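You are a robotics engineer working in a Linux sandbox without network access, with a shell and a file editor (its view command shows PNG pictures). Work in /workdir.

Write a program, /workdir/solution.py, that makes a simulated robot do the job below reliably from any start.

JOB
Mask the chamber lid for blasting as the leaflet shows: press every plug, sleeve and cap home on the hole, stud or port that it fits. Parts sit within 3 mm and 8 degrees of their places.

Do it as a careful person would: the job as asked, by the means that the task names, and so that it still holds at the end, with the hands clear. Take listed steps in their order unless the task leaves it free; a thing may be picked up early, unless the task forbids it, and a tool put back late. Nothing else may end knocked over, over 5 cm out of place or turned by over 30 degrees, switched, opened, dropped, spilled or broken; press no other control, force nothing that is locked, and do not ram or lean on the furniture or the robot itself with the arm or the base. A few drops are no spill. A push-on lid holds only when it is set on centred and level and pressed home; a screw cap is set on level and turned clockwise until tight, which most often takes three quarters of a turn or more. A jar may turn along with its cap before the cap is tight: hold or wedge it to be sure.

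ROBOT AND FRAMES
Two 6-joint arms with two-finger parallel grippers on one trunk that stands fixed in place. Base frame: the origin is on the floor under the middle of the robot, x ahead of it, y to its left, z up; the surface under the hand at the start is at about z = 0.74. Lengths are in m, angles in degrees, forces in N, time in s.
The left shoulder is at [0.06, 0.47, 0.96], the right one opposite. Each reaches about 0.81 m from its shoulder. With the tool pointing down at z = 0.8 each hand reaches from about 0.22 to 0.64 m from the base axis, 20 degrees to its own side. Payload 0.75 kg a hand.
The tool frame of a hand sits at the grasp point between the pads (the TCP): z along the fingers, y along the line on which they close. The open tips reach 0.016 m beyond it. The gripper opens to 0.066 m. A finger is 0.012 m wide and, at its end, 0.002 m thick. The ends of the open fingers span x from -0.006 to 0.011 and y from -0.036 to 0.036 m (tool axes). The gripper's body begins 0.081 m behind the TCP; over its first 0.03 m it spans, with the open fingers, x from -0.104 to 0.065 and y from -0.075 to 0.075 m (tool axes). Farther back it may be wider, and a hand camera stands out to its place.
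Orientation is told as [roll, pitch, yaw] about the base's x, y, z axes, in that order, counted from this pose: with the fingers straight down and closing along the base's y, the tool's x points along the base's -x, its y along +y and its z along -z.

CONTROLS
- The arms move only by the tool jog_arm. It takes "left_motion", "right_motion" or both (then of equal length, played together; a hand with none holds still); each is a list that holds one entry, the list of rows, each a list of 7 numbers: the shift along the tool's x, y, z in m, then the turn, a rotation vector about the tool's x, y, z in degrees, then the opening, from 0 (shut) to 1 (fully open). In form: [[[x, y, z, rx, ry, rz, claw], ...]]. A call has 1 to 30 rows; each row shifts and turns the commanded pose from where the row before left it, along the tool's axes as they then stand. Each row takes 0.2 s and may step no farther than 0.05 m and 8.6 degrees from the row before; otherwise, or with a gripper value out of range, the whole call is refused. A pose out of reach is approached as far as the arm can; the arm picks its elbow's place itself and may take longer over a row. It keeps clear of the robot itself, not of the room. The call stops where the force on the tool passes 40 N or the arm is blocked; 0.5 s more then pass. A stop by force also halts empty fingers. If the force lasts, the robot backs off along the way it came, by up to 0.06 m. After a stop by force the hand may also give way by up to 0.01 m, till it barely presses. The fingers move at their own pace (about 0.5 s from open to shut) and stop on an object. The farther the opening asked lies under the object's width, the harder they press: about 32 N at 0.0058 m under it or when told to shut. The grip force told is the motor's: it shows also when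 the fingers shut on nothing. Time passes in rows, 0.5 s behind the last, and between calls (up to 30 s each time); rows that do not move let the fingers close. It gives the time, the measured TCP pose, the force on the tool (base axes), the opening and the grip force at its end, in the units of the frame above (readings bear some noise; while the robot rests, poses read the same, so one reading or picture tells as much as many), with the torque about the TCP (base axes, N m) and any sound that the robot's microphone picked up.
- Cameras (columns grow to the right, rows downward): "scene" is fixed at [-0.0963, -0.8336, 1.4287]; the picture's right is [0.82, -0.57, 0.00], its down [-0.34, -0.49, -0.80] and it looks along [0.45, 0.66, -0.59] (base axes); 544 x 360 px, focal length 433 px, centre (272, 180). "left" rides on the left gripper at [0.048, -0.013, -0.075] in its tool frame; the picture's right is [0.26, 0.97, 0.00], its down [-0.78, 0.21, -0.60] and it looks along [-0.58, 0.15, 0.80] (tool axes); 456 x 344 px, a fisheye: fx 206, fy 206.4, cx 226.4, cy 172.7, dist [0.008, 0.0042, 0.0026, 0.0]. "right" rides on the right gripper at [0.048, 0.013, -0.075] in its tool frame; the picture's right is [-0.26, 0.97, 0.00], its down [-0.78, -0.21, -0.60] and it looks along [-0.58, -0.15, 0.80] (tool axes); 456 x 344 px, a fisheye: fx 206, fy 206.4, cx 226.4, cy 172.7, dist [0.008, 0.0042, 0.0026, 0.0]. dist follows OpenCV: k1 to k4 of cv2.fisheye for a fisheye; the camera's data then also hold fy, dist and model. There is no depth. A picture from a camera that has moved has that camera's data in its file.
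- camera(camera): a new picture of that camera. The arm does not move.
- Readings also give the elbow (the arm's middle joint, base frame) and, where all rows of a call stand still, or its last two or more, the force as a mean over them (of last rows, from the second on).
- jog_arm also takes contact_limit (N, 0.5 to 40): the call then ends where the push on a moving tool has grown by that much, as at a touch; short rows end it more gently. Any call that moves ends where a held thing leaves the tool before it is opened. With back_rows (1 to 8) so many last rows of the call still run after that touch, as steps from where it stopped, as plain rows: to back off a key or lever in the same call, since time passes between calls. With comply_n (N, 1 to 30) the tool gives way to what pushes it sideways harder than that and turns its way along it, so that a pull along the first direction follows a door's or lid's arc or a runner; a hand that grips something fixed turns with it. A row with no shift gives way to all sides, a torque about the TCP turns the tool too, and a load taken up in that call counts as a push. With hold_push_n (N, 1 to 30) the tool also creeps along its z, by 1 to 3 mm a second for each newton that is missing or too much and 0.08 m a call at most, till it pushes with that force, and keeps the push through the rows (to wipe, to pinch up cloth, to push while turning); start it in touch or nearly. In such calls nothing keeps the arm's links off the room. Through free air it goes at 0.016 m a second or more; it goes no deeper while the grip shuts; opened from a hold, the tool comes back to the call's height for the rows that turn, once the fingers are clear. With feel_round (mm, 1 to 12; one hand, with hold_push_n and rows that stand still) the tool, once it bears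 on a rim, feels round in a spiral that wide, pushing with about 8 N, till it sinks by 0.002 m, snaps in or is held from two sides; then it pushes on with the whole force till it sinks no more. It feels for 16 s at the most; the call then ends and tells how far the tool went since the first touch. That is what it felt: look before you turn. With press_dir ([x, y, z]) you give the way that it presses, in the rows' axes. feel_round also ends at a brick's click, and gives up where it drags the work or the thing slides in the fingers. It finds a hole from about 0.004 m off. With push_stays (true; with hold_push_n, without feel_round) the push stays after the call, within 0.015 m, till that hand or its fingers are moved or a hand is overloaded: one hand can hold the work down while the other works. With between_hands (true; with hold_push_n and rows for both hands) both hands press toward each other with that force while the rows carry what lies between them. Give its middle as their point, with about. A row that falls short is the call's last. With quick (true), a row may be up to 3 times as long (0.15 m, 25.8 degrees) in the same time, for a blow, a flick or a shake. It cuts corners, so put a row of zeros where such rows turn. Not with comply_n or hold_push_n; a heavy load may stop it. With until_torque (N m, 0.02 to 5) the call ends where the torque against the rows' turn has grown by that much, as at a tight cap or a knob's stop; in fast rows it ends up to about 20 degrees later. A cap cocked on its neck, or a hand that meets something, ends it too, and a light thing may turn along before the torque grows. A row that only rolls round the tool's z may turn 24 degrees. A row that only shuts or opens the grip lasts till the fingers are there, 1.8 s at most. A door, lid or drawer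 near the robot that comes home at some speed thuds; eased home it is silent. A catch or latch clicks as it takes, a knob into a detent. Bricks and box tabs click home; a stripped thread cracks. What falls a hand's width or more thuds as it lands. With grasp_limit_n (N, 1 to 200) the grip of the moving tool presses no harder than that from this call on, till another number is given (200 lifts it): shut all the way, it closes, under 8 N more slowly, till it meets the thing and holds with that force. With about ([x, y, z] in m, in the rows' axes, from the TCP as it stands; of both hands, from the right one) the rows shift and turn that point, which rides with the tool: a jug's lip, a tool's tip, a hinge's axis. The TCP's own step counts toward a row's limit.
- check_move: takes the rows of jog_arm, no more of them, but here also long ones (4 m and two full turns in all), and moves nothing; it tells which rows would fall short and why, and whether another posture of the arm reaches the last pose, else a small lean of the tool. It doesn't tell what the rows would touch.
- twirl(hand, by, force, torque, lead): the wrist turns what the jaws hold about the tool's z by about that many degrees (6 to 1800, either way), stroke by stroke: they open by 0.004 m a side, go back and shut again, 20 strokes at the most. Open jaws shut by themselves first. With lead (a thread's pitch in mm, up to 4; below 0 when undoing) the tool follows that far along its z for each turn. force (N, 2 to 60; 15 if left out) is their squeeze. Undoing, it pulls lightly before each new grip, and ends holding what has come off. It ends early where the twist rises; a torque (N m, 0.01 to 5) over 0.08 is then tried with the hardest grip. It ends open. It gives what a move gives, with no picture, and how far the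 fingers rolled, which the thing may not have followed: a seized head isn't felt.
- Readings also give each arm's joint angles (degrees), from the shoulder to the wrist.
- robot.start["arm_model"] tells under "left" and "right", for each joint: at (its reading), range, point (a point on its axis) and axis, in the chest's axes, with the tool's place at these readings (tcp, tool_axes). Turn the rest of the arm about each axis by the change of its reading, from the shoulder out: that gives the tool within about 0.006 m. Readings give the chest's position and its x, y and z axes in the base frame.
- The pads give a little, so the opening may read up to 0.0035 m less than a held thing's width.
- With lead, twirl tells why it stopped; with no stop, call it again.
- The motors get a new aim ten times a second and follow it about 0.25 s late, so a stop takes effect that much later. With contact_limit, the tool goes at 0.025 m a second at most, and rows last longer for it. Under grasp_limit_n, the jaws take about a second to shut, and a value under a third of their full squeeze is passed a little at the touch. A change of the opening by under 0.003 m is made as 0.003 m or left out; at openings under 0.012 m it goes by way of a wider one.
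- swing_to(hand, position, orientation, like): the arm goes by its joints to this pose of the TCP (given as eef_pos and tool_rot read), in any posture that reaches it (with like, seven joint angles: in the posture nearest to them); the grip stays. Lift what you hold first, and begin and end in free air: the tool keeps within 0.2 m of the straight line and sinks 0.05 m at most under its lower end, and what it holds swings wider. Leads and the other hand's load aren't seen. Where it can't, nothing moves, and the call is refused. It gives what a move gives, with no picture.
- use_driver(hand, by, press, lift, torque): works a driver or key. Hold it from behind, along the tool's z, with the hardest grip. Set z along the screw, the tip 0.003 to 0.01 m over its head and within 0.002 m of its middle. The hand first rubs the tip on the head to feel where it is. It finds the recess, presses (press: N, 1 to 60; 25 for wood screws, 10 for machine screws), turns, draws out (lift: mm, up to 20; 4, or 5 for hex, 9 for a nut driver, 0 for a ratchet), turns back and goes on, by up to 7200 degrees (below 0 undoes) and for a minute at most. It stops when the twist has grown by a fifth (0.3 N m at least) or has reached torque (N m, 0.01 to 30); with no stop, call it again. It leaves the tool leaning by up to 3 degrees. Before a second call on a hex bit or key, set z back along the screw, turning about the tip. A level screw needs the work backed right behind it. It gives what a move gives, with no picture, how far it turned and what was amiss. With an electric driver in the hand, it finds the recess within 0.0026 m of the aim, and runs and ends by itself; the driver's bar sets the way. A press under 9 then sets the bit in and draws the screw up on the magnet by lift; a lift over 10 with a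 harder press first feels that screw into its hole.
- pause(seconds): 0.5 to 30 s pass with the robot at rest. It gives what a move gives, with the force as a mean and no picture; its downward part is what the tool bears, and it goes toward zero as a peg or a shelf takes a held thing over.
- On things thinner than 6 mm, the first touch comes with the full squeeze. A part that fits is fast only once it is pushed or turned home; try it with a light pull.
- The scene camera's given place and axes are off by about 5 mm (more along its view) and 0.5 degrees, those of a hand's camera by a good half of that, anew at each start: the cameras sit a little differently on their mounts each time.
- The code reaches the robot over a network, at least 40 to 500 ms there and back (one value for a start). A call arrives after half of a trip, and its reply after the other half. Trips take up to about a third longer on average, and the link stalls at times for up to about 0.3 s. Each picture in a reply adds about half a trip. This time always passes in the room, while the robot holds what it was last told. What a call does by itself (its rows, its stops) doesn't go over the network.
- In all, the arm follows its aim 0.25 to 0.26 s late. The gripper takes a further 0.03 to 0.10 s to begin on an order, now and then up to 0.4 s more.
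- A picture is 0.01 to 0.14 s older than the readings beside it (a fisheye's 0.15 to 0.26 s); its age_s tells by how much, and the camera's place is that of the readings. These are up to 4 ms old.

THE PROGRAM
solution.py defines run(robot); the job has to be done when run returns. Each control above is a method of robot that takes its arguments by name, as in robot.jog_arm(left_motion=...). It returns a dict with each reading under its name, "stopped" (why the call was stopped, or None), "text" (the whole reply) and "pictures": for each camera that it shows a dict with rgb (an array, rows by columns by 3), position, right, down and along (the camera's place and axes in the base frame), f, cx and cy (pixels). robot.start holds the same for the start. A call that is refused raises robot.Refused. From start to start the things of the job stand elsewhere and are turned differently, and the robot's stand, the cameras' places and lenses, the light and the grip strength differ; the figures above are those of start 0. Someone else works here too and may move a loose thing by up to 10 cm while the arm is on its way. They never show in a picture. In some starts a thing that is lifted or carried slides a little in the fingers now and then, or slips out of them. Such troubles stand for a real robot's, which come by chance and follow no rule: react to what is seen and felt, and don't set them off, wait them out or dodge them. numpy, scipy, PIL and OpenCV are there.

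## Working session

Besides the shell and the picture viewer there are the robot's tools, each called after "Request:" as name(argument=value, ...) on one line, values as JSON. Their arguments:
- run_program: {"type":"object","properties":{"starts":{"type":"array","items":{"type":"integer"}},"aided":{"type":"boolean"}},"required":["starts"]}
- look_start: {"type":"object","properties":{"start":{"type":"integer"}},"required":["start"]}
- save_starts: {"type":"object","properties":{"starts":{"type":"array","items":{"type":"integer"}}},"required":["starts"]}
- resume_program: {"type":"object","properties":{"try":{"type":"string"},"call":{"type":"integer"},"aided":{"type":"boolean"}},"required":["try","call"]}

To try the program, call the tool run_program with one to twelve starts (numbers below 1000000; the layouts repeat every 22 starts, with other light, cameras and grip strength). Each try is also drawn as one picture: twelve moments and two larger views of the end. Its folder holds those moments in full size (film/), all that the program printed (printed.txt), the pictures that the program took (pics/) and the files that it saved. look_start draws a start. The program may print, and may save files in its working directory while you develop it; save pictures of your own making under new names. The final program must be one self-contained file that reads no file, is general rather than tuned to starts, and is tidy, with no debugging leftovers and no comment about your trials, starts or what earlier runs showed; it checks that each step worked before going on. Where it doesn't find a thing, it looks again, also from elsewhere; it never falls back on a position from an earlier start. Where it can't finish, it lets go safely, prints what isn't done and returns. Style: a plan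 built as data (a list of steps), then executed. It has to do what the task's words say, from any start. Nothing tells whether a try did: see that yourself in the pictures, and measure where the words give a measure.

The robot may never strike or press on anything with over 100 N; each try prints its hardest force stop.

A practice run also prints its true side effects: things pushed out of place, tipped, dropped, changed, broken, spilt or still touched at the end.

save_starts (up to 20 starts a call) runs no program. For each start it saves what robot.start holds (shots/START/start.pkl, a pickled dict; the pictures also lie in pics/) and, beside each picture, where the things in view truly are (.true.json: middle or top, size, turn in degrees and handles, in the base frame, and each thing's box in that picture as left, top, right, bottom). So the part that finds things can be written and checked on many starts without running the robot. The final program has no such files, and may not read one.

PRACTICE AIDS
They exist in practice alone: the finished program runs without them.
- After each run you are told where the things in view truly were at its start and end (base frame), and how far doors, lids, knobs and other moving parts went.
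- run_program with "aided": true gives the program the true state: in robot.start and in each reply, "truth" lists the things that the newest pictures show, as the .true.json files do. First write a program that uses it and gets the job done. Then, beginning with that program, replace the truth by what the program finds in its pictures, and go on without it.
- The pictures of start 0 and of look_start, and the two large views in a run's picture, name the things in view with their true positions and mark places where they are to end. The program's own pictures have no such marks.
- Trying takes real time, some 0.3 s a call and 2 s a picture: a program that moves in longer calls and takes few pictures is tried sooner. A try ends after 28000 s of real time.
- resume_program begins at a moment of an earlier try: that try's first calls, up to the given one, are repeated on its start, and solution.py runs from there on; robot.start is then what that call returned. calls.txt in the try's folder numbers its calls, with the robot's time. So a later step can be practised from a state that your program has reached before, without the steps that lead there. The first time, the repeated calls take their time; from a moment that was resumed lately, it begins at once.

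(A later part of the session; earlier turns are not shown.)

```bash
cd /workdir && cat src/60_survey.py; cat exjob.py; cat mk.sh g.sh
```

```text
# ---------------------------------------------------------------- looking round

class Trouble(Exception):
    """A step did not work."""


class Lookout:
    """Moves the hands' cameras round the bench and keeps the world up to date."""

    def __init__(self, robot):
        self.robot = robot
        self.chance = np.random.default_rng(0)
        self.vain_searches = 0
        self.pictures = [Picture(data, (0.5 if name == "scene" else 4) * DEG)
                         for name, data in robot.start["pictures"].items()]
        lid = find_lid(self.pictures)
        leaflet, _ = spot(self.pictures, leaflet_marks(), lid[:2, 3] + (0.15, 0), (0.15, 0.55), ROUGH_TURNS)
        self.world = World(lid, leaflet)
        self.arms = {side: Arm(robot, side, self.world.calibration) for side in SIDES}

    def use(self, side):
        """Parks the other arm and gives this one."""
        for arm in self.arms.values():
            if arm.side != side and not arm.parked:
                arm.go(PARKED, self.world.space())
        return self.arms[side]

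    def view(self, target, distances, dislike, sides=SIDES):
        """Takes a picture of a point from the viewpoint that is least awkward and least disliked."""
        space, options = self.world.space(), []
        for side, (rank, distance) in itertools.product(sides, enumerate(distances)):
            arm = self.arms[side]
            q, ways, costs = arm.viewpoints(space, target, distance)
            costs += rank + dislike(q, ways) + 0.15 * np.linalg.norm(q - arm.q, axis=1)
            options += [(costs[k], side, q[k]) for k in np.argsort(costs)[:3]]
        for _, side, q in sorted(options, key=lambda option: option[0])[:4]:
            arm = self.use(side)
            arm.claw = 1.0
            if arm.go(q, space, still=1):
                return arm, arm.look()
        return None, None

    def slantness(self, q, ways):
        """A dislike of slant views, a little different each time."""
        return 3 * (1 - ways[:, 2]) + 0.6 * self.chance.random(len(q))

    def calibrate(self, side):
        """Looks at the lid in postures as different as may be, which shows how the arm truly stands."""
        postures, misses, taken = [], [], 0

        def sameness(q, ways):
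            apart = [np.linalg.norm((q - other)[:, 3:] * [1, 1.5, 0.5], axis=1) for other in postures]
            return 4 * np.exp(-np.min(apart, 0) / (40 * DEG)) if apart else 3 * (1 - ways[:, 2])

        for _ in range(12):
            distances = (0.19, 0.24, 0.3, 0.36) if taken else (0.26, 0.32, 0.38)
            arm, picture = self.view(self.world.lid[:3, 3], distances, sameness, [side])
            if arm is None:
                break
            postures.append(arm.q)
            if self.world.read_lid(arm, picture) is not None:
                self.pictures.append(picture)
                taken += 1
            elif not self.world.calibration.views:
                misses.append(picture)
                self.world.calibration.restart(find_lid(self.pictures + misses))
            if taken == 6:
                break
        for picture in self.pictures[3:]:
            picture.pose = self.world.calibration.camera(*picture.taken)
        if taken < 3:
            raise Trouble(f"the {side} hand's camera does not find the lid")

    def sweep(self, side=None):
        """Yields new pictures of those parts of the bench that the pictures so far show badly."""
        world, given_up = self.world, []
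        grid = apply(world.lid, [(x, y, 8 * MM - LID_HEIGHT) for x in np.arange(-0.24, 0.25, 0.03)
                                 for y in np.arange(-0.51, 0.52, 0.03)])
        fixtures = Space(world.fixtures())
        grid = grid[(fixtures.distance(grid) > 8 * MM) & (grid[:, 0] > 0.22) & (grid[:, 0] < 0.76)]
        grid = grid[~fixtures.blocks(grid + 0.4 * EZ, grid)]
        if side:
            grid = grid[(grid[:, 1] - world.lid[1, 3] / 2) * np.sign(SHOULDER[side][1]) > 0]
        while True:
            unseen = np.ones(len(grid), bool)
            for picture in self.pictures:
                around = picture.project(grid[:, None] + circle(0.02, 4))
                unseen &= ~((picture.range_to(grid) < 0.33) & picture.shows(around).all(1) & (picture.doubt < DEG)
                            & ~fixtures.blocks(picture.pose[:3, 3], grid, 4 * MM))
            for place in given_up:
                unseen &= np.linalg.norm(grid - place, axis=1) > 0.08
            if unseen.sum() < 3:
                return
            left = grid[unseen]
            target = left[np.exp(-((left[:, None] - left) ** 2).sum(2) / 0.12 ** 2).sum(1).argmax()]
            given_up.append(target)
            arm, picture = self.view(target, (0.22, 0.29), self.slantness, [side] if side else SIDES)
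            if arm:
                self.pictures.append(picture)
                yield picture

    def survey(self):
        for side in SIDES:
            self.calibrate(side)
            list(self.sweep(side))
        list(self.sweep())
        self.world.calibration.pin()
        self.world.read_fixtures(self.pictures)
        del self.pictures[:3]
        while self.pictures:
            self.world.read_parts(self.pictures.pop(0))

    def view_from_above(self, place):
        return self.view(place, (0.18, 0.23, 0.29), self.slantness)[1]

    def review(self, place):
        """Looks at a place afresh, and forgets the doubtful parts that don't show there."""
        picture = self.view_from_above(place)
        if picture:
            self.world.read_parts(picture)
            self.world.read_strays(picture)
        self.world.parts = [part for part in self.world.parts if np.isfinite(part.distance)]

    def search(self, kind):
        """Looks for one more part of this kind on the lid and over the whole bench."""
        world, known, self.pictures = self.world, len(self.world.loose(kind)), []
        places = apply(world.lid, [0.07 * EY, -0.07 * EY])
        for picture in filter(None, itertools.chain(map(self.view_from_above, places), self.sweep())):
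            world.read_parts(picture)
            world.read_strays(picture)
            if len(world.loose(kind)) > known:
                return
        if kind is SLEEVE:
            world.read_sleeve_on_lid(list(filter(None, map(self.view_from_above, np.linspace(*places, 8)))))
        if len(world.loose(kind)) <= known:
            self.vain_searches += 1
            raise Trouble(f"a {kind.name} is nowhere to be seen")

    def check_ends(self, sleeve):
        """Looks at a lying sleeve's ends in turn till it is clear which of them is open."""
        for sense in (1, -1, 1, -1):
            if abs(sleeve.hollow) > 1.5:
                break
            inward = sense * sleeve.pose[:3, 2]
            _, picture = self.view(sleeve.middle, (0.14, 0.18),
                                   lambda q, ways: 8 * (1 + ways @ inward) + self.chance.random(len(q)))
            if not picture or not self.in_sight(sleeve, picture):
                continue
            self.refit(sleeve, [picture])
            for sign, end in ((1, sleeve.pose), (-1, sleeve.pose @ SLEEVE.end_for_end)):
                darkness = bore_darkness(picture, end)
                hidden = self.world.space(sleeve).blocks(picture.pose[:3, 3], end[:3, 3], 2 * MM)
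                if darkness is not None and not hidden:
                    sleeve.hollow += sign * (2 if darkness > 0.22 else -1 if darkness < 0.08 else 0)
        if sleeve.hollow < 0:
            sleeve.pose, sleeve.hollow = sleeve.pose @ SLEEVE.end_for_end, -sleeve.hollow

    def in_sight(self, part, picture):
        """Masks what stands before a part in a picture; tells whether enough of the part stands out in it."""
        if part.kind is SLEEVE and part.middle[2] > self.world.lid[2, 3]:
            return False
        kind = part.kind.proud if part.hole else part.kind
        picture.screen(Space(self.world.things(part)), apply(part.pose, kind.middle), np.linalg.norm(kind.half))
        return picture.shows(picture.project(apply(part.pose, kind.points))).mean() > 0.4

    def is_off_seat(self, part, picture):
        """Whether a picture shows that a part is no longer on the seat that it was left on."""
        poses = [part.pose @ frame(None, height * MM * EZ) for height in (1, 4, 7)]
        return (self.in_sight(part, picture)
                and max(score for score, _ in cover(picture, part.kind.proud, poses, 1.5 * MM)) < 0.45)

    def refit(self, part, pictures):
        """Measures a part anew in close pictures; gives the turn about the upright and the shift that this makes.

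        Where the first picture has shown it, a later one that shows it badly, in the hand's shadow, changes nothing.
        """
        kind = part.kind.proud if part.hole else part.kind
        guesses, middle = [part.pose], apply(part.pose, kind.middle)
        if len(pictures) == 1:
            (_, centre), = cover(pictures[0], kind, guesses, 10 * MM)
            guesses.append(shifted(part.pose, pictures[0].on_level(centre, middle[2]) - middle))
        spreads = [spread_about(part.pose, frame(None, middle), (tilt, tilt, 10), (5, 5, rise))
                   for tilt, rise in ((1.5, 1), (8, 5) if part.propped else (1.5, 0.1))]
        fits = [fit_part(pictures, kind, *start, (7, 5, 3, 2, 2)) for start in itertools.product(guesses, spreads)]
        leeway = (30 if part.propped else 7) * MM
        pose, share = max(fits, key=lambda fit: fit[1] - ((apply(fit[0], kind.middle) - middle)[2] / leeway) ** 2)
        if share < 0.5 or cover(pictures[-1], kind, [pose], 0)[0][0] < 0.4:
            if len(pictures) > 1:
                return np.eye(4)
            part.distance, part.hole = np.inf, None
            raise Trouble(f"a {kind.name} is not as it was seen")
        change = spun(EZ, rotvec(pose[:3, :3] @ part.pose[:3, :3].T)[2])
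        change = shifted(change, apply(pose, kind.hold * EZ) - apply(change @ part.pose, kind.hold * EZ))
        part.pose = pose if part.propped else change @ part.pose
        if part.kind in CAPS and abs(part.pose[2, 2]) > 0.95 and len(pictures) == 1:
            self.check_side(part, pictures[0])
        return change

    def check_side(self, cap, picture):
        """Makes sure which side of a flat-lying cap is up."""
        shadow = lip_shadow(picture, cap.kind, cap.middle)
        if shadow is not None and (shadow > 0.32 if cap.usual else shadow < 0.2):
            cap.pose = cap.pose @ cap.kind.end_for_end
            raise Trouble(f"a {cap.kind.name} lies the other way up")

import pickle, time, traceback
SAID=[]; STATE={}
def say(*a): SAID.append(' '.join(str(x) for x in a))
def r1(x,s=MM): return np.round(np.asarray(x)/s,1).tolist()
class Late(BaseException): pass
LIMIT=3000; MISHAPS=(Trouble,)
class Rec:
    def __init__(s,robot):
        s.robot=robot; s.start=robot.start; s.Refused=robot.Refused; s.log=[]; s.last=robot.start; s.arms={}; s.tag=''
    def __getattr__(s,name):
        def call(**k):
            if s.last['clock']>LIMIT: raise Late()
            try: r=getattr(s.robot,name)(**k)
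            except s.Refused as e: say('   REFUSED',name,str(e)[:150]); raise
            if name=='camera':
                c=k['camera']; pic=dict(r['pictures'][c]); pic['rgb']=cv2.imencode('.png',pic['rgb'])[1]
                s.log.append(dict(kind='cam',h=c,tag=s.tag,pic=pic,r={a:b for a,b in s.last.items() if a not in('pictures','truth','text','arm_model')},q={h:a.q.copy() for h,a in s.arms.items()},x=next(iter(s.arms.values())).calibration.x.copy() if s.arms else None))
            else:
                s.last=r; h=k.get('hand') or ('left' if 'left_motion' in k else 'right')
                s.log.append(dict(kind=name,h=h,tag=s.tag,k=k,aim=s.arms[h].aim.copy() if s.arms else None,r={a:b for a,b in r.items() if a not in('pictures','truth')}))
                if r['stopped']: say('   STOPPED',len(s.log),s.tag,r['stopped'])
                if 'out of reach' in r['text']: say('   REACH',len(s.log),s.tag,[l for l in r['text'].split('\n') if 'out of reach' in l][0][:140])
                for l in r['text'].split('\n'):
                    if 'heard' in l and l.strip()!='heard: snap': say('   HEARD',len(s.log),s.tag,l)
            return r
        return call
def wrap(owner,name,after=None,before=None,tag=True):
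    f=owner[name] if isinstance(owner,dict) else getattr(owner,name)
    def g(*a,**k):
        rb=STATE['rb']; old=rb.tag
        if tag: rb.tag=name
        pre=before(*a,**k) if before else None
        try: r=f(*a,**k)
        finally: rb.tag=old
        if after: after(r,pre,*a,**k)
        return r
    owner.__setitem__(name,g) if isinstance(owner,dict) else setattr(owner,name,g)
def N(): return len(STATE['rb'].log)
def lidxy(p): return r1(apply(inverse(STATE['job'].world.lid),p)[:2])
def snap(tag):
    w=STATE['job'].world; STATE.setdefault('worlds',[]).append(dict(n=N(),tag=tag,x=w.calibration.x.copy(),leaflet=w.leaflet,wall=w.wall,bars=list(w.bars),mat=w.mat,filled=[s.filled for s in w.seats],parts=[(p.kind.name,p.pose,p.distance) for p in w.parts],extra=[(p.hollow,p.hole and w.seats.index(p.hole)) for p in w.parts]))
def hopdesc(h):
    T=h.pose@h.grip; return '%s b%d l%d w%d>%s'%(h.side[0],round(np.arctan2(-h.grip[0,2],-h.grip[2,2])/DEG),np.arccos(-T[2,2])/DEG,h.opening/MM,'bench' if not h.target.seat else 'seat' if h.target.seat.kind is h.target.kind else 'hole')
def instrument():
    G=globals()
    def trouble(s,m): Exception.__init__(s,m); say('  !! TROUBLE',N(),STATE['rb'].tag,m)
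    Trouble.__init__=trouble
    def init(r,pre,job,robot): STATE['job']=job; robot.arms=job.arms
    wrap(Lookout,'__init__',init)
    wrap(Job,'survey',lambda r,p,j:(snap('survey'),say('survey',N(),[sum(p.kind is k for p in j.world.parts) for k in KINDS],len(j.world.bars),len(j.world.wall),len(j.world.mat))))
    wrap(Job,'mask',lambda r,p,j,n:None,lambda j,n:next(s for s in j.world.seats if s.name==n).filled or say('==',n,N(),'t',STATE['rb'].last['clock']))
    wrap(Job,'best_route',lambda r,p,j,s:(snap('route'),say(' route',N(),lidxy(r[0].middle),'%.1f'%r[2],[hopdesc(h) for h in r[1]],'%.0fs'%(time.process_time()-p))),lambda j,s:time.process_time())
    wrap(Job,'fetch',None,lambda j,p:(snap('fetch'),say(' fetch',N(),p.kind.colour,lidxy(p.middle))))
    wrap(G,'rough_grip',lambda r,p,*a:say('  rough %.1f'%r[0],r[1],r[2] is not None and 'lean %d slope %d open %d'%(np.arccos(-r[2][2,2])/DEG,np.arcsin(r[2][2,1])/DEG,r[3]/MM)))
    wrap(G,'fit_part',lambda r,p,*a,**k:STATE.setdefault('shares',[]).append(round(float(r[1]),2)),tag=False)
    wrap(Job,'refit',lambda r,p,j,part,pics:say('  refit',N(),max(STATE['shares'][-2:]),r1(part.middle-p),round(rotvec(r[:3,:3])[2]/DEG)),lambda j,part,pics:part.middle,tag=False)
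    wrap(Job,'take',lambda r,p,*a:say('  took',N(),r1(r.opening)))
    def fh(r,p,pic,kind,tool,held):
        tip=kind.points[:,2].min()*EZ; STATE['rb'].log[-1]['held']=(kind.name,held,r[0]); say('  held',N(),'%.2f'%r[1],'tip',r1(apply(r[0],tip)-apply(held,tip)),'turn',r1(np.cross(held[:3,2],r[0][:3,2]),DEG))
    wrap(G,'fit_held',fh,tag=False)
    wrap(G,'bore_darkness',lambda r,p,*a:r is not None and say('  bore',N(),round(r,2)),tag=False)
    def st(arm):
        home=STATE['home']; k=arm.load.part.kind; tip=k.points[:,2].min()*EZ; E=inverse(home)@arm.pose@arm.load.held
        return '%s tilt %.0f F %s'%(r1(apply(E,tip)-tip),angle_between(E[:3,2],EZ)/DEG,np.round(np.array(arm.reply[arm.side+'_ft_force'])@home[:3,:3]).astype(int).tolist())
    def lined(r,p,j,arm,station):
        if r is None: return say('  lined',N(),'SLID')
        STATE['home']=r; say('  lined',N(),st(arm),'lean %d'%(np.arccos(-arm.pose[2,2])/DEG),'lid',r1(r[:3,3]-station.pose[:3,3]))
    wrap(Job,'line_up',lined)
    wrap(Job,'enter',lambda r,p,j,arm,home:say('  enter',N(),r,st(arm)))
    wrap(Job,'press',lambda r,p,j,arm,*a:say('  press',N(),'SNAP' if arm.snaps>a[-1] else 'NO SNAP',st(arm) if arm.load else 'top %s F %s'%(r1(apply(inverse(a[1])@arm.pose,a[0])),np.round(np.array(arm.reply[arm.side+'_ft_force'])@a[1][:3,:3]).astype(int).tolist())))
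    wrap(Arm,'bear',lambda r,p,arm,pt,f,rad=0,*a:say('    bear',N(),round(np.linalg.norm(f)),rad/MM,st(arm) if arm.load else '%s %s'%(r1(apply(arm.pose,pt)-p),np.round(arm.reply[arm.side+'_ft_force']).astype(int).tolist())),lambda arm,pt,*a:apply(arm.pose,pt),tag=False)
    for n in('put_down','put_aside','review','search','check_ends','recover','gather','thumb','draw_out','rake','look_over'): wrap(Job,n,None,lambda *a,n=n,**k:say('  '+n,N()))
    wrap(Job,'awkward',lambda r,p,j:say('  awkward',r and (r.kind.colour,lidxy(r.middle))))
    wrap(G,'best_rake',lambda r,p,*a:say('  best_rake %.1f'%r[0],r[1],r[1] and r1((r[2][-1]-r[2][0])[:3,3])))
    wrap(Arm,'drag',lambda r,p,arm,*a:say('   drag',N(),p,'>',r1((arm.pose-a[0][-1])[:3,3]),arm.force),lambda arm,*a:(r1((arm.pose-a[0][0])[:3,3]),arm.force))
    wrap(Job,'review',lambda r,p,j,pl:(snap('review'),say('   now',[len(j.world.loose(k)) for k in KINDS])))
    for n in('measure_load','let_go','insert'): wrap(Job,n)
    wrap(G,'lip_shadow',lambda r,p,*a:r is not None and say('  lip',N(),round(r,2)),tag=False)
    wrap(World,'_take_in_stray',lambda r,p,w,pic,k,px:say('  stray',N(),k.colour,np.round(px),[(lidxy(q.middle),r1(q.middle[2]-BENCH_Z),round(np.arccos(q.pose[2,2])/DEG),q.propped,q.hole and q.hole.name) for q in w.loose(k) if (q,q.distance) not in p]),lambda w,pic,k,px:[(q,q.distance) for q in w.loose(k)],tag=False)
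    wrap(G,'cover',lambda r,p,*a:STATE['rb'].tag=='is_off_seat' and say('  standing',N(),[round(x[0],2) for x in r]),tag=False)
    wrap(Job,'is_off_seat')
    import sys
    wrap(Arm,'reset_aim',None,lambda arm:sys._getframe(2).f_code.co_name=='follow' and say('   ASTRAY',N(),STATE['rb'].tag,r1(sys._getframe(2).f_locals['miss'],DEG)),tag=False)
    wrap(Job,'press_loosened',None,lambda j:any(a.upsets for a in j.arms.values()) and say('  LOOSENED',N()))
    wrap(World,'read_sleeve_on_lid',lambda r,p,w,pics:say('  SLEEVE ON LID',N(),len(pics),[lidxy(q.middle) for q in w.loose(SLEEVE)]))
    if 'more' in G: more()
real_run=run
def run(robot):
    rb=STATE['rb']=Rec(robot); np.set_printoptions(linewidth=200,suppress=True); instrument()
    try: real_run(rb)
    except Late: say('LATE')
    except BaseException: say(traceback.format_exc()); raise
    finally:
        if 'job' in STATE: say('END',N(),'t',rb.last['clock'],'cpu %.0f'%time.process_time(),'MB',__import__('resource').getrusage(0).ru_maxrss//1024,'unfilled',[s.name for s in STATE['job'].world.seats if not s.filled]); snap('end')
        pickle.dump(rb.log,open('log.pkl','wb')); pickle.dump(STATE.get('worlds'),open('worlds.pkl','wb')); open('say.txt','w').write('\n'.join(SAID)+'\n')
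#!/bin/sh
cd /workdir; cat src/*.py exjob.py $1 > solution.py; python -c "import ast;ast.parse(open('solution.py').read())" && python -m pyflakes solution.py 2>/dev/null; wc -l solution.py
#!/bin/sh
# g.sh RUNNO : short digest of the logs
for f in /workdir/runs/$1_*/say.txt; do echo "-- $(basename $(dirname $f))"; grep -E "TROUB|STOP|HEARD|REACH|END|LATE|fetch|  rake|enter .* False|search|SLID|draw_out|ASTRAY|LOOSENED|SLEEVE ON|REFUSED|Error|DROP" $f | sed -E 's/!! TROUBLE/!/; s/(STOPPED [0-9]+ \w+).*/\1/' | awk '{printf "%s;", $0}' | sed 's/  */ /g' | cut -c1-${2:-1100}; echo; done
```

```bash
cd /workdir && cat src/40_arm.py; cat sub.py; cat t61.py
```

```text
# ---------------------------------------------------------------- moving an arm

FULL_OPENING = 0.066
JOINT_STIFFNESS = np.array([43.0, 365.0, 345.0, 60.0, 170.0, 20.0])
PRESS_STIFFNESS = np.array([60.0, 245.0, 245.0, 40.0, 100.0, 30.0])
JOINT_FRICTION = np.array([0.29, 0.14, 0.2, 0.1, 0.1, 0.3]) * DEG
LOAD_FRICTION = np.array([0.0, 0.51, 0.42, 0.2, 0.5, 0.0])
JOINT_LOW = np.array([-170, -98, 24, -165, 14, -168]) * DEG
JOINT_HIGH = np.array([170, 70.2, 165, 165, 121, 168]) * DEG
PARKED = np.array([0, -20, 110, 0, 90, 0]) * DEG
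ROLL = np.eye(6)[5]
EASE = np.array([0.3, 0.2, 0.3, 0.7, 0.7, 0.0]) ** 2
ROOMY = 16 * MM
ASTRAY = 9 * MM
GAZE = 16 * DEG
STAND_CORNER = np.array([0.13, 0.81])
HAND_BALLS = np.array([[0, -30, -70, 102], [0, 30, -70, 102], [-100, 0, -120, 70], [-40, -60, -120, 70],
                       [-40, 60, -120, 70], [0, 0, -200, 102], [0, 0, -20, 88]]) * MM


def clear_of_robot(side, q):
    """Whether the hand keeps the distance from the stand and from its own arm's foot that the robot asks for."""
    T = forward(side, q)
    balls = HAND_BALLS[:, :3] @ T[..., :3, :3].swapaxes(-1, -2) + T[..., None, :3, 3]
    stand = np.linalg.norm(np.maximum(balls[..., ::2] - STAND_CORNER, 0), axis=-1)
    foot = balls - SHOULDER[side]
    foot[..., 2] = np.maximum(foot[..., 2], 0)
    return (np.minimum(stand, np.linalg.norm(foot, axis=-1) - 0.065) > HAND_BALLS[:, 3] + 6 * MM).all(-1)


class Arm:
    """One arm. Its joints lag behind their aims by sag and friction, which every move allows for.

    `snaps` counts the parts heard going home; `upsets` lists the places where the hand may have loosened one.
    """

    def __init__(self, robot, side, calibration):
        self.robot, self.side, self.calibration = robot, side, calibration
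        self.claw = 1.0
        self.load = None
        self.snaps = 0
        self.upsets = []
        self.learned = np.zeros((2, 6))
        self.note(robot.start)
        self.reset_aim()

    def note(self, reply):
        """Takes the joint angles from a reply, refined by its finer reading of the tool's pose."""
        side = self.side
        turn = Rotation.from_euler("xyz", reply[f"{side}_tool_rot"], degrees=True).as_matrix()
        read = frame(turn, reply[f"{side}_eef_pos"]) @ TOOL_DOWN
        q = np.array(reply[f"{side}_joint angles"])[[0, 1, 3, 4, 5, 6]] * DEG * JOINT_SENSE[side]
        T = forward(side, q)
        miss = np.r_[read[:3, 3] - T[:3, 3], rotvec(read[:3, :3] @ T[:3, :3].T)]
        spread = np.r_[[0.12 * MM] * 3, [0.05 * DEG] * 3]
        J = jacobian(side, q) / spread[:, None]
        self.q = q + np.linalg.solve(J.T @ J + np.eye(6) / (0.04 * DEG) ** 2, J.T @ (miss / spread))
        self.opening = reply[f"{side}_opening"]
        self.force = np.array(reply[f"{side}_ft_force"])
        self.torques = jacobian(side, self.q).T @ np.r_[self.force, reply[f"{side}_moment"]]
        self.reply = reply
        self.snaps += self.heard("snap")

    def heard(self, sound):
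        return any("heard" in line and sound in line for line in self.reply["text"].splitlines())

    @property
    def offsets(self):
        return self.calibration.offsets(self.side)

    @property
    def pose(self):
        return self.calibration.tool(self.side, self.q)

    @property
    def parked(self):
        return abs(self.q - PARKED).max() < 5 * DEG

    def joints(self, T):
        """The joint readings at which the tool truly has these frames; NaN where it can't."""
        q = joints_for(self.side, T) - self.offsets
        allowed = ((q > JOINT_LOW) & (q < JOINT_HIGH)).all(-1) & clear_of_robot(self.side, q)
        return np.where(allowed[..., None], q, np.nan)

    def lag(self, q, ways):
        """Readings minus aims for joints that slide these ways (from -1 to 1)."""
        sag = gravity_torque(self.side, q) / JOINT_STIFFNESS
        learned = (self.learned[0] * (1 - ways) + self.learned[1] * (1 + ways)) / 2
        return sag - ways * (JOINT_FRICTION + LOAD_FRICTION * abs(sag)) + learned

    def reset_aim(self):
        """Gives the robot an absolute aim at the present place, since a stop or a jolt makes it shift its aim."""
        self.aim = self.q - self.lag(self.q, np.zeros(6))
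        T = forward(self.side, self.aim)
        like = np.insert(self.aim * JOINT_SENSE[self.side] / DEG, 2, 0.0)
        angles = Rotation.from_matrix((T @ TOOL_DOWN)[:3, :3]).as_euler("xyz", degrees=True)
        try:
            self.note(self.robot.swing_to(hand=self.side, position=T[:3, 3].tolist(), orientation=angles.tolist(),
                                          like=like.tolist()))
        except self.robot.Refused:
            self.aim = self.q

    def play(self, aims, still=0, **options):
        """Leads the aim through these joint angles in rows that the robot accepts; tells whether it got through."""
        rows = []
        for aim in aims:
            count = 1
            while True:
                frames = forward(self.side, np.linspace(self.aim, aim, count + 1))
                steps = np.array([untwist(step) for step in inverse(frames[:-1]) @ frames[1:]])
                size = max(np.linalg.norm(steps[:, 3:], axis=1).max() / 0.045,
                           np.linalg.norm(steps[:, :3], axis=1).max() / (8.2 * DEG),
                           abs(aim - self.aim).max() / count / (12 * DEG))
                if size <= 1:
                    break
                count = int(count * size) + 1
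            rows += [[*step[3:], *(step[:3] / DEG), self.claw] for step in steps]
            self.aim = aim
        rows += [[0] * 6 + [self.claw]] * still
        for first in range(0, len(rows), 30):
            part, before = [[float(value) for value in row] for row in rows[first:first + 30]], self.pose
            self.note(self.robot.jog_arm(**{f"{self.side}_motion": [part]}, **options))
            if self.heard("pop"):
                self.upsets.append(min(before[:3, 3], self.pose[:3, 3], key=lambda place: place[2]))
            if self.reply["stopped"] or "out of reach" in self.reply["text"]:
                self.reset_aim()
                return False
        return True

    def follow(self, path, still=0, free=True, beyond=0.0):
        """Moves through these joint readings, first taking up the joints' slack; in free air it learns the lag.

        The aims lie `beyond` those that would do in free air.
        """
        ways = [np.zeros(6)]
        for step in np.diff(np.vstack([self.q, path]), axis=0):
            ways.append(np.clip(ways[-1] + step / (0.15 * DEG), -1, 1))
        aims = [q - self.lag(q, way) for q, way in zip(path, ways[1:])]
        # The controller ignores tiny changes of its aim; a slight roll of the wrist makes it take them up.
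        aims[-1:] = [aims[-1] + 1.2 * DEG * ROLL, aims[-1]]
        through = self.play(np.array([self.q - self.lag(self.q, 0.8 * ways[1]), *aims]) + beyond, still)
        if through and free:
            miss = self.q - path[-1]
            if np.linalg.norm(jacobian(self.side, self.q)[:3] @ miss) > ASTRAY and np.linalg.norm(self.force) < 7:
                self.reset_aim()
                return self.follow(np.linspace(self.q, path[-1], 4)[1:], still, False)
            self.learned += 0.45 * np.clip(miss, -0.5 * DEG, 0.5 * DEG) * [ways[-1] < -0.9, ways[-1] > 0.9]
            self.learned = np.clip(self.learned, -0.7 * DEG, 0.7 * DEG)
        return through

    def paths_to(self, goal):
        """Paths to these joint readings: straight or arched, then by the joints alone, then drawn in."""
        start, end = (self.calibration.tool(self.side, q)[:3, 3] for q in (self.q, goal))
        for style, heights in (("line", (0, 0.02, 0.04, 0.07, 0.1, 0.14)), ("joints", (0, 0.04, 0.08, 0.15)),
                               ("drawn in", (0.1, 0.2, 0.3))):
            for height in heights:
                length = np.linalg.norm(end - start) + 2 * height
                count = int(max(abs(goal - self.q).max() / (8 * DEG), length / 0.03))
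                share = (1 - np.cos(np.linspace(0, np.pi, 2 * count + 5)))[1:, None] / 2
                arch = height * (4 * share * (1 - share)) ** 0.6
                path = self.q + share * (goal - self.q)
                if style == "line":
                    tools = self.calibration.tool(self.side, path)
                    tools[:, :3, 3] = start + share * (end - start) + arch * EZ
                    path = self.joints(tools)
                elif style == "joints":
                    path[:, 1:2] -= arch / 0.5
                else:
                    path[:, 1:3] += arch / 0.3 * (PARKED - path)[:, 1:3]
                smooth = abs(np.diff(np.vstack([self.q, path]), axis=0)).max() < 20 * DEG
                if smooth and clear_of_robot(self.side, path[2:-2]).all():
                    yield path

    def room(self, space, q):
        opening, load = (self.opening, self.load.skin) if self.load else (self.claw * FULL_OPENING, None)
        return space.arm_gap(self.side, q + self.offsets, opening, ROOMY, load)

    def go(self, goal, space, still=0):
        """Travels to these joint readings by the first path that leaves room enough."""
        if not np.isfinite(goal).all():
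            return False
        ends = self.room(space, np.array([self.q, goal]))
        best = (-np.inf, None)
        for path in self.paths_to(goal):
            spare = self.room(space, path).min() - ends.min()
            best = max(best, (spare, path), key=lambda item: item[0])
            if spare > -2 * MM:
                break
        if best[0] + ends.min() < min(ends.min() - 2 * MM, 3 * MM):
            return False
        return self.follow(best[1][1::2], still)

    def slide(self, T, free=True, still=0):
        """Moves the tool straight to a frame close by."""
        start = self.pose
        turn, shift = rotvec(start[:3, :3].T @ T[:3, :3]), T[:3, 3] - start[:3, 3]
        count = int(min(np.linalg.norm(shift) / (3 * MM), 5)) + 1
        shares = np.sin(np.linspace(0, np.pi / 2, count + 1))[1:]
        frames = np.array([shifted(start @ frame(rot(share * turn)), share * shift) for share in shares])
        path = joints_for(self.side, frames) - self.offsets
        return bool(abs(path - self.q).max() < 50 * DEG) and self.follow(path, still, free)

    def settle(self, T, point, tolerance, tries=6):
        """Nudges the tool, mostly by the wrist, till a point on it lies as it would at T, within `tolerance`.

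        `tolerance` is a matrix that takes a miss to a length of 1 at the limit.
        """
        for attempt in range(tries):
            miss = apply(T, point) - apply(self.pose, point)
            if np.linalg.norm(tolerance @ miss) < 1 + 0.15 * attempt:
                return True
            if np.linalg.norm(self.force) > 15:
                break
            if np.linalg.norm(miss) > 4 * MM:
                self.slide(T)
            else:
                J = tolerance @ jacobian(self.side, self.q + self.offsets, point)[:3] * DEG
                step = EASE * (J.T @ np.linalg.solve((J * EASE) @ J.T + 0.1 * np.eye(3), tolerance @ miss))
                self.follow([self.q + step * DEG])
        return np.linalg.norm(tolerance @ (apply(T, point) - apply(self.pose, point))) < 2.5

    def bear(self, point, force, radius=0.0, centre=None):
        """Leads the aim so that the tool bears this force at a point, and no side load.

        With a radius, the point meanwhile spirals out that far from a centre and in again.
        """
        up, J = unit(force), jacobian(self.side, self.q + self.offsets, point)[:3]
        if not radius:
            aim = self.aim + 0.8 * (self.torques - J.T @ force) / PRESS_STIFFNESS
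            return self.play([aim + DEG * ROLL, aim], 1)
        shift = np.zeros(3) if centre is None else centre - apply(self.pose, point)
        radii = radius * np.interp(np.arange(24), (0, 8, 16, 23), (0.2, 1, 1, 0))
        shifts = shift - (shift @ up) * up + radii[:, None] * np.tile(circle(1, 8), (3, 1)) @ turn_onto(EZ, up).T
        path = self.q + shifts @ np.linalg.solve((J * EASE) @ J.T, J * EASE)
        flutter = np.outer(np.r_[np.arange(24) % 2, 0, 0], 1.2 * DEG * ROLL)
        return self.follow(path, 1, False, flutter - J.T @ force / PRESS_STIFFNESS)

    def drag(self, tools, weight):
        """Takes the tool through these frames, bearing down with about this force on what it meets."""
        path = joints_for(self.side, tools) - self.offsets
        beyond = -jacobian(self.side, self.q + self.offsets)[2] * weight / PRESS_STIFFNESS
        return self.follow(np.vstack([np.linspace(*pair, 3)[1:] for pair in zip(path, path[1:])]), 1, False, beyond)

    def relax(self):
        return self.play([self.q - self.lag(self.q, np.zeros(6))], 1)

    def set_jaws(self, opening):
        self.claw = float(np.clip(opening / FULL_OPENING, 0, 1))
        self.play([], 3)

    def look(self):
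        picture = Picture(self.robot.camera(camera=self.side)["pictures"][self.side])
        picture.taken = self.side, self.q
        picture.pose = self.calibration.camera(*picture.taken)
        picture.hide(apply(self.pose, finger_skins(self.opening)))
        return picture

    def viewpoints(self, space, target, distance, tilts=(8, 22, 36, 50)):
        """Joint readings from which the camera sees a point, the ways from it to the camera, and their drawbacks."""
        grid = np.meshgrid(np.arange(0, 360, 20), tilts, np.arange(0, 360, 30))
        azimuth, tilt, roll = (angles.ravel() * DEG for angles in grid)
        cameras = shifted(spun(EZ, azimuth) @ spun(EY, tilt) @ frame(rot(np.pi * EX), distance * EZ)
                          @ spun(EZ, roll) @ spun(EX, -GAZE), target)
        tools = cameras @ inverse(CAMERA_MOUNT[self.side])
        q, eyes = self.joints(tools), cameras[:, :3, 3]
        good = np.flatnonzero(np.isfinite(q[:, 0]) & ~space.blocks(eyes, target + 0.06 * (eyes - target)))
        good = good[self.room(space, q[good]) > 0.8 * ROOMY]
        return q[good], unit(eyes[good] - target), strain(q[good]) + (1 + tools[good, 2, 2]) ** 2 * 4
def sub(p,*pairs):
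    s=open(p).read()
    for a,b in zip(pairs[::2],pairs[1::2]):
        assert s.count(a)==1,(p,a,s.count(a)); s=s.replace(a,b)
    open(p,'w').write(s)
import glob,re,numpy as np,sys
rows=[]
for f in sorted(glob.glob(sys.argv[1] if len(sys.argv)>1 else 'runs/0[23]*/say.txt')):
    if int(f[5:8])<26: continue
    L=open(f).read().split('\n'); seat=None; loos=False
    for i,l in enumerate(L):
        if l.startswith('=='): seat=' '.join(l.split()[1:-3]); loos=False
        if 'LOOSENED' in l or 'look_over' in l: loos=True
        if l.startswith('  thumb') and not loos:
            P=[]; nb=0
            for m in L[i+1:]:
                if m.startswith('  press') and 'top' in m: P.append(('NO' not in m,eval(re.search(r'top (\[.*?\])',m)[1])))
                elif m.startswith('    bear'): nb+=1
                elif not re.match(r'\s+(standing|STOPPED|ASTRAY|REACH|HEARD)',m): break
            if P: rows.append((f[5:17],l.split()[1],seat,P[-1][0],nb,P[0][1],P[-1][1]))
print(len(rows),'fails',sum(not r[3] for r in rows))
import collections
for k in('corner','front hole','stud','slot','upright','slanted'):
    R=[r for r in rows if k in r[2]]
    if R: print(k,len(R),'fail',sum(not r[3] for r in R),'off0',np.percentile([np.hypot(*r[5][:2]) for r in R],(50,90,100)).round(1),'z0',np.percentile([r[5][2] for r in R],(10,50,90,100)).round(1),'off1',np.percentile([np.hypot(*r[6][:2]) for r in R],(50,90,100)).round(1),collections.Counter(r[4] for r in R))
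for r in rows:
    if not r[3] or np.hypot(*r[6][:2])>3.5: print(r)
```

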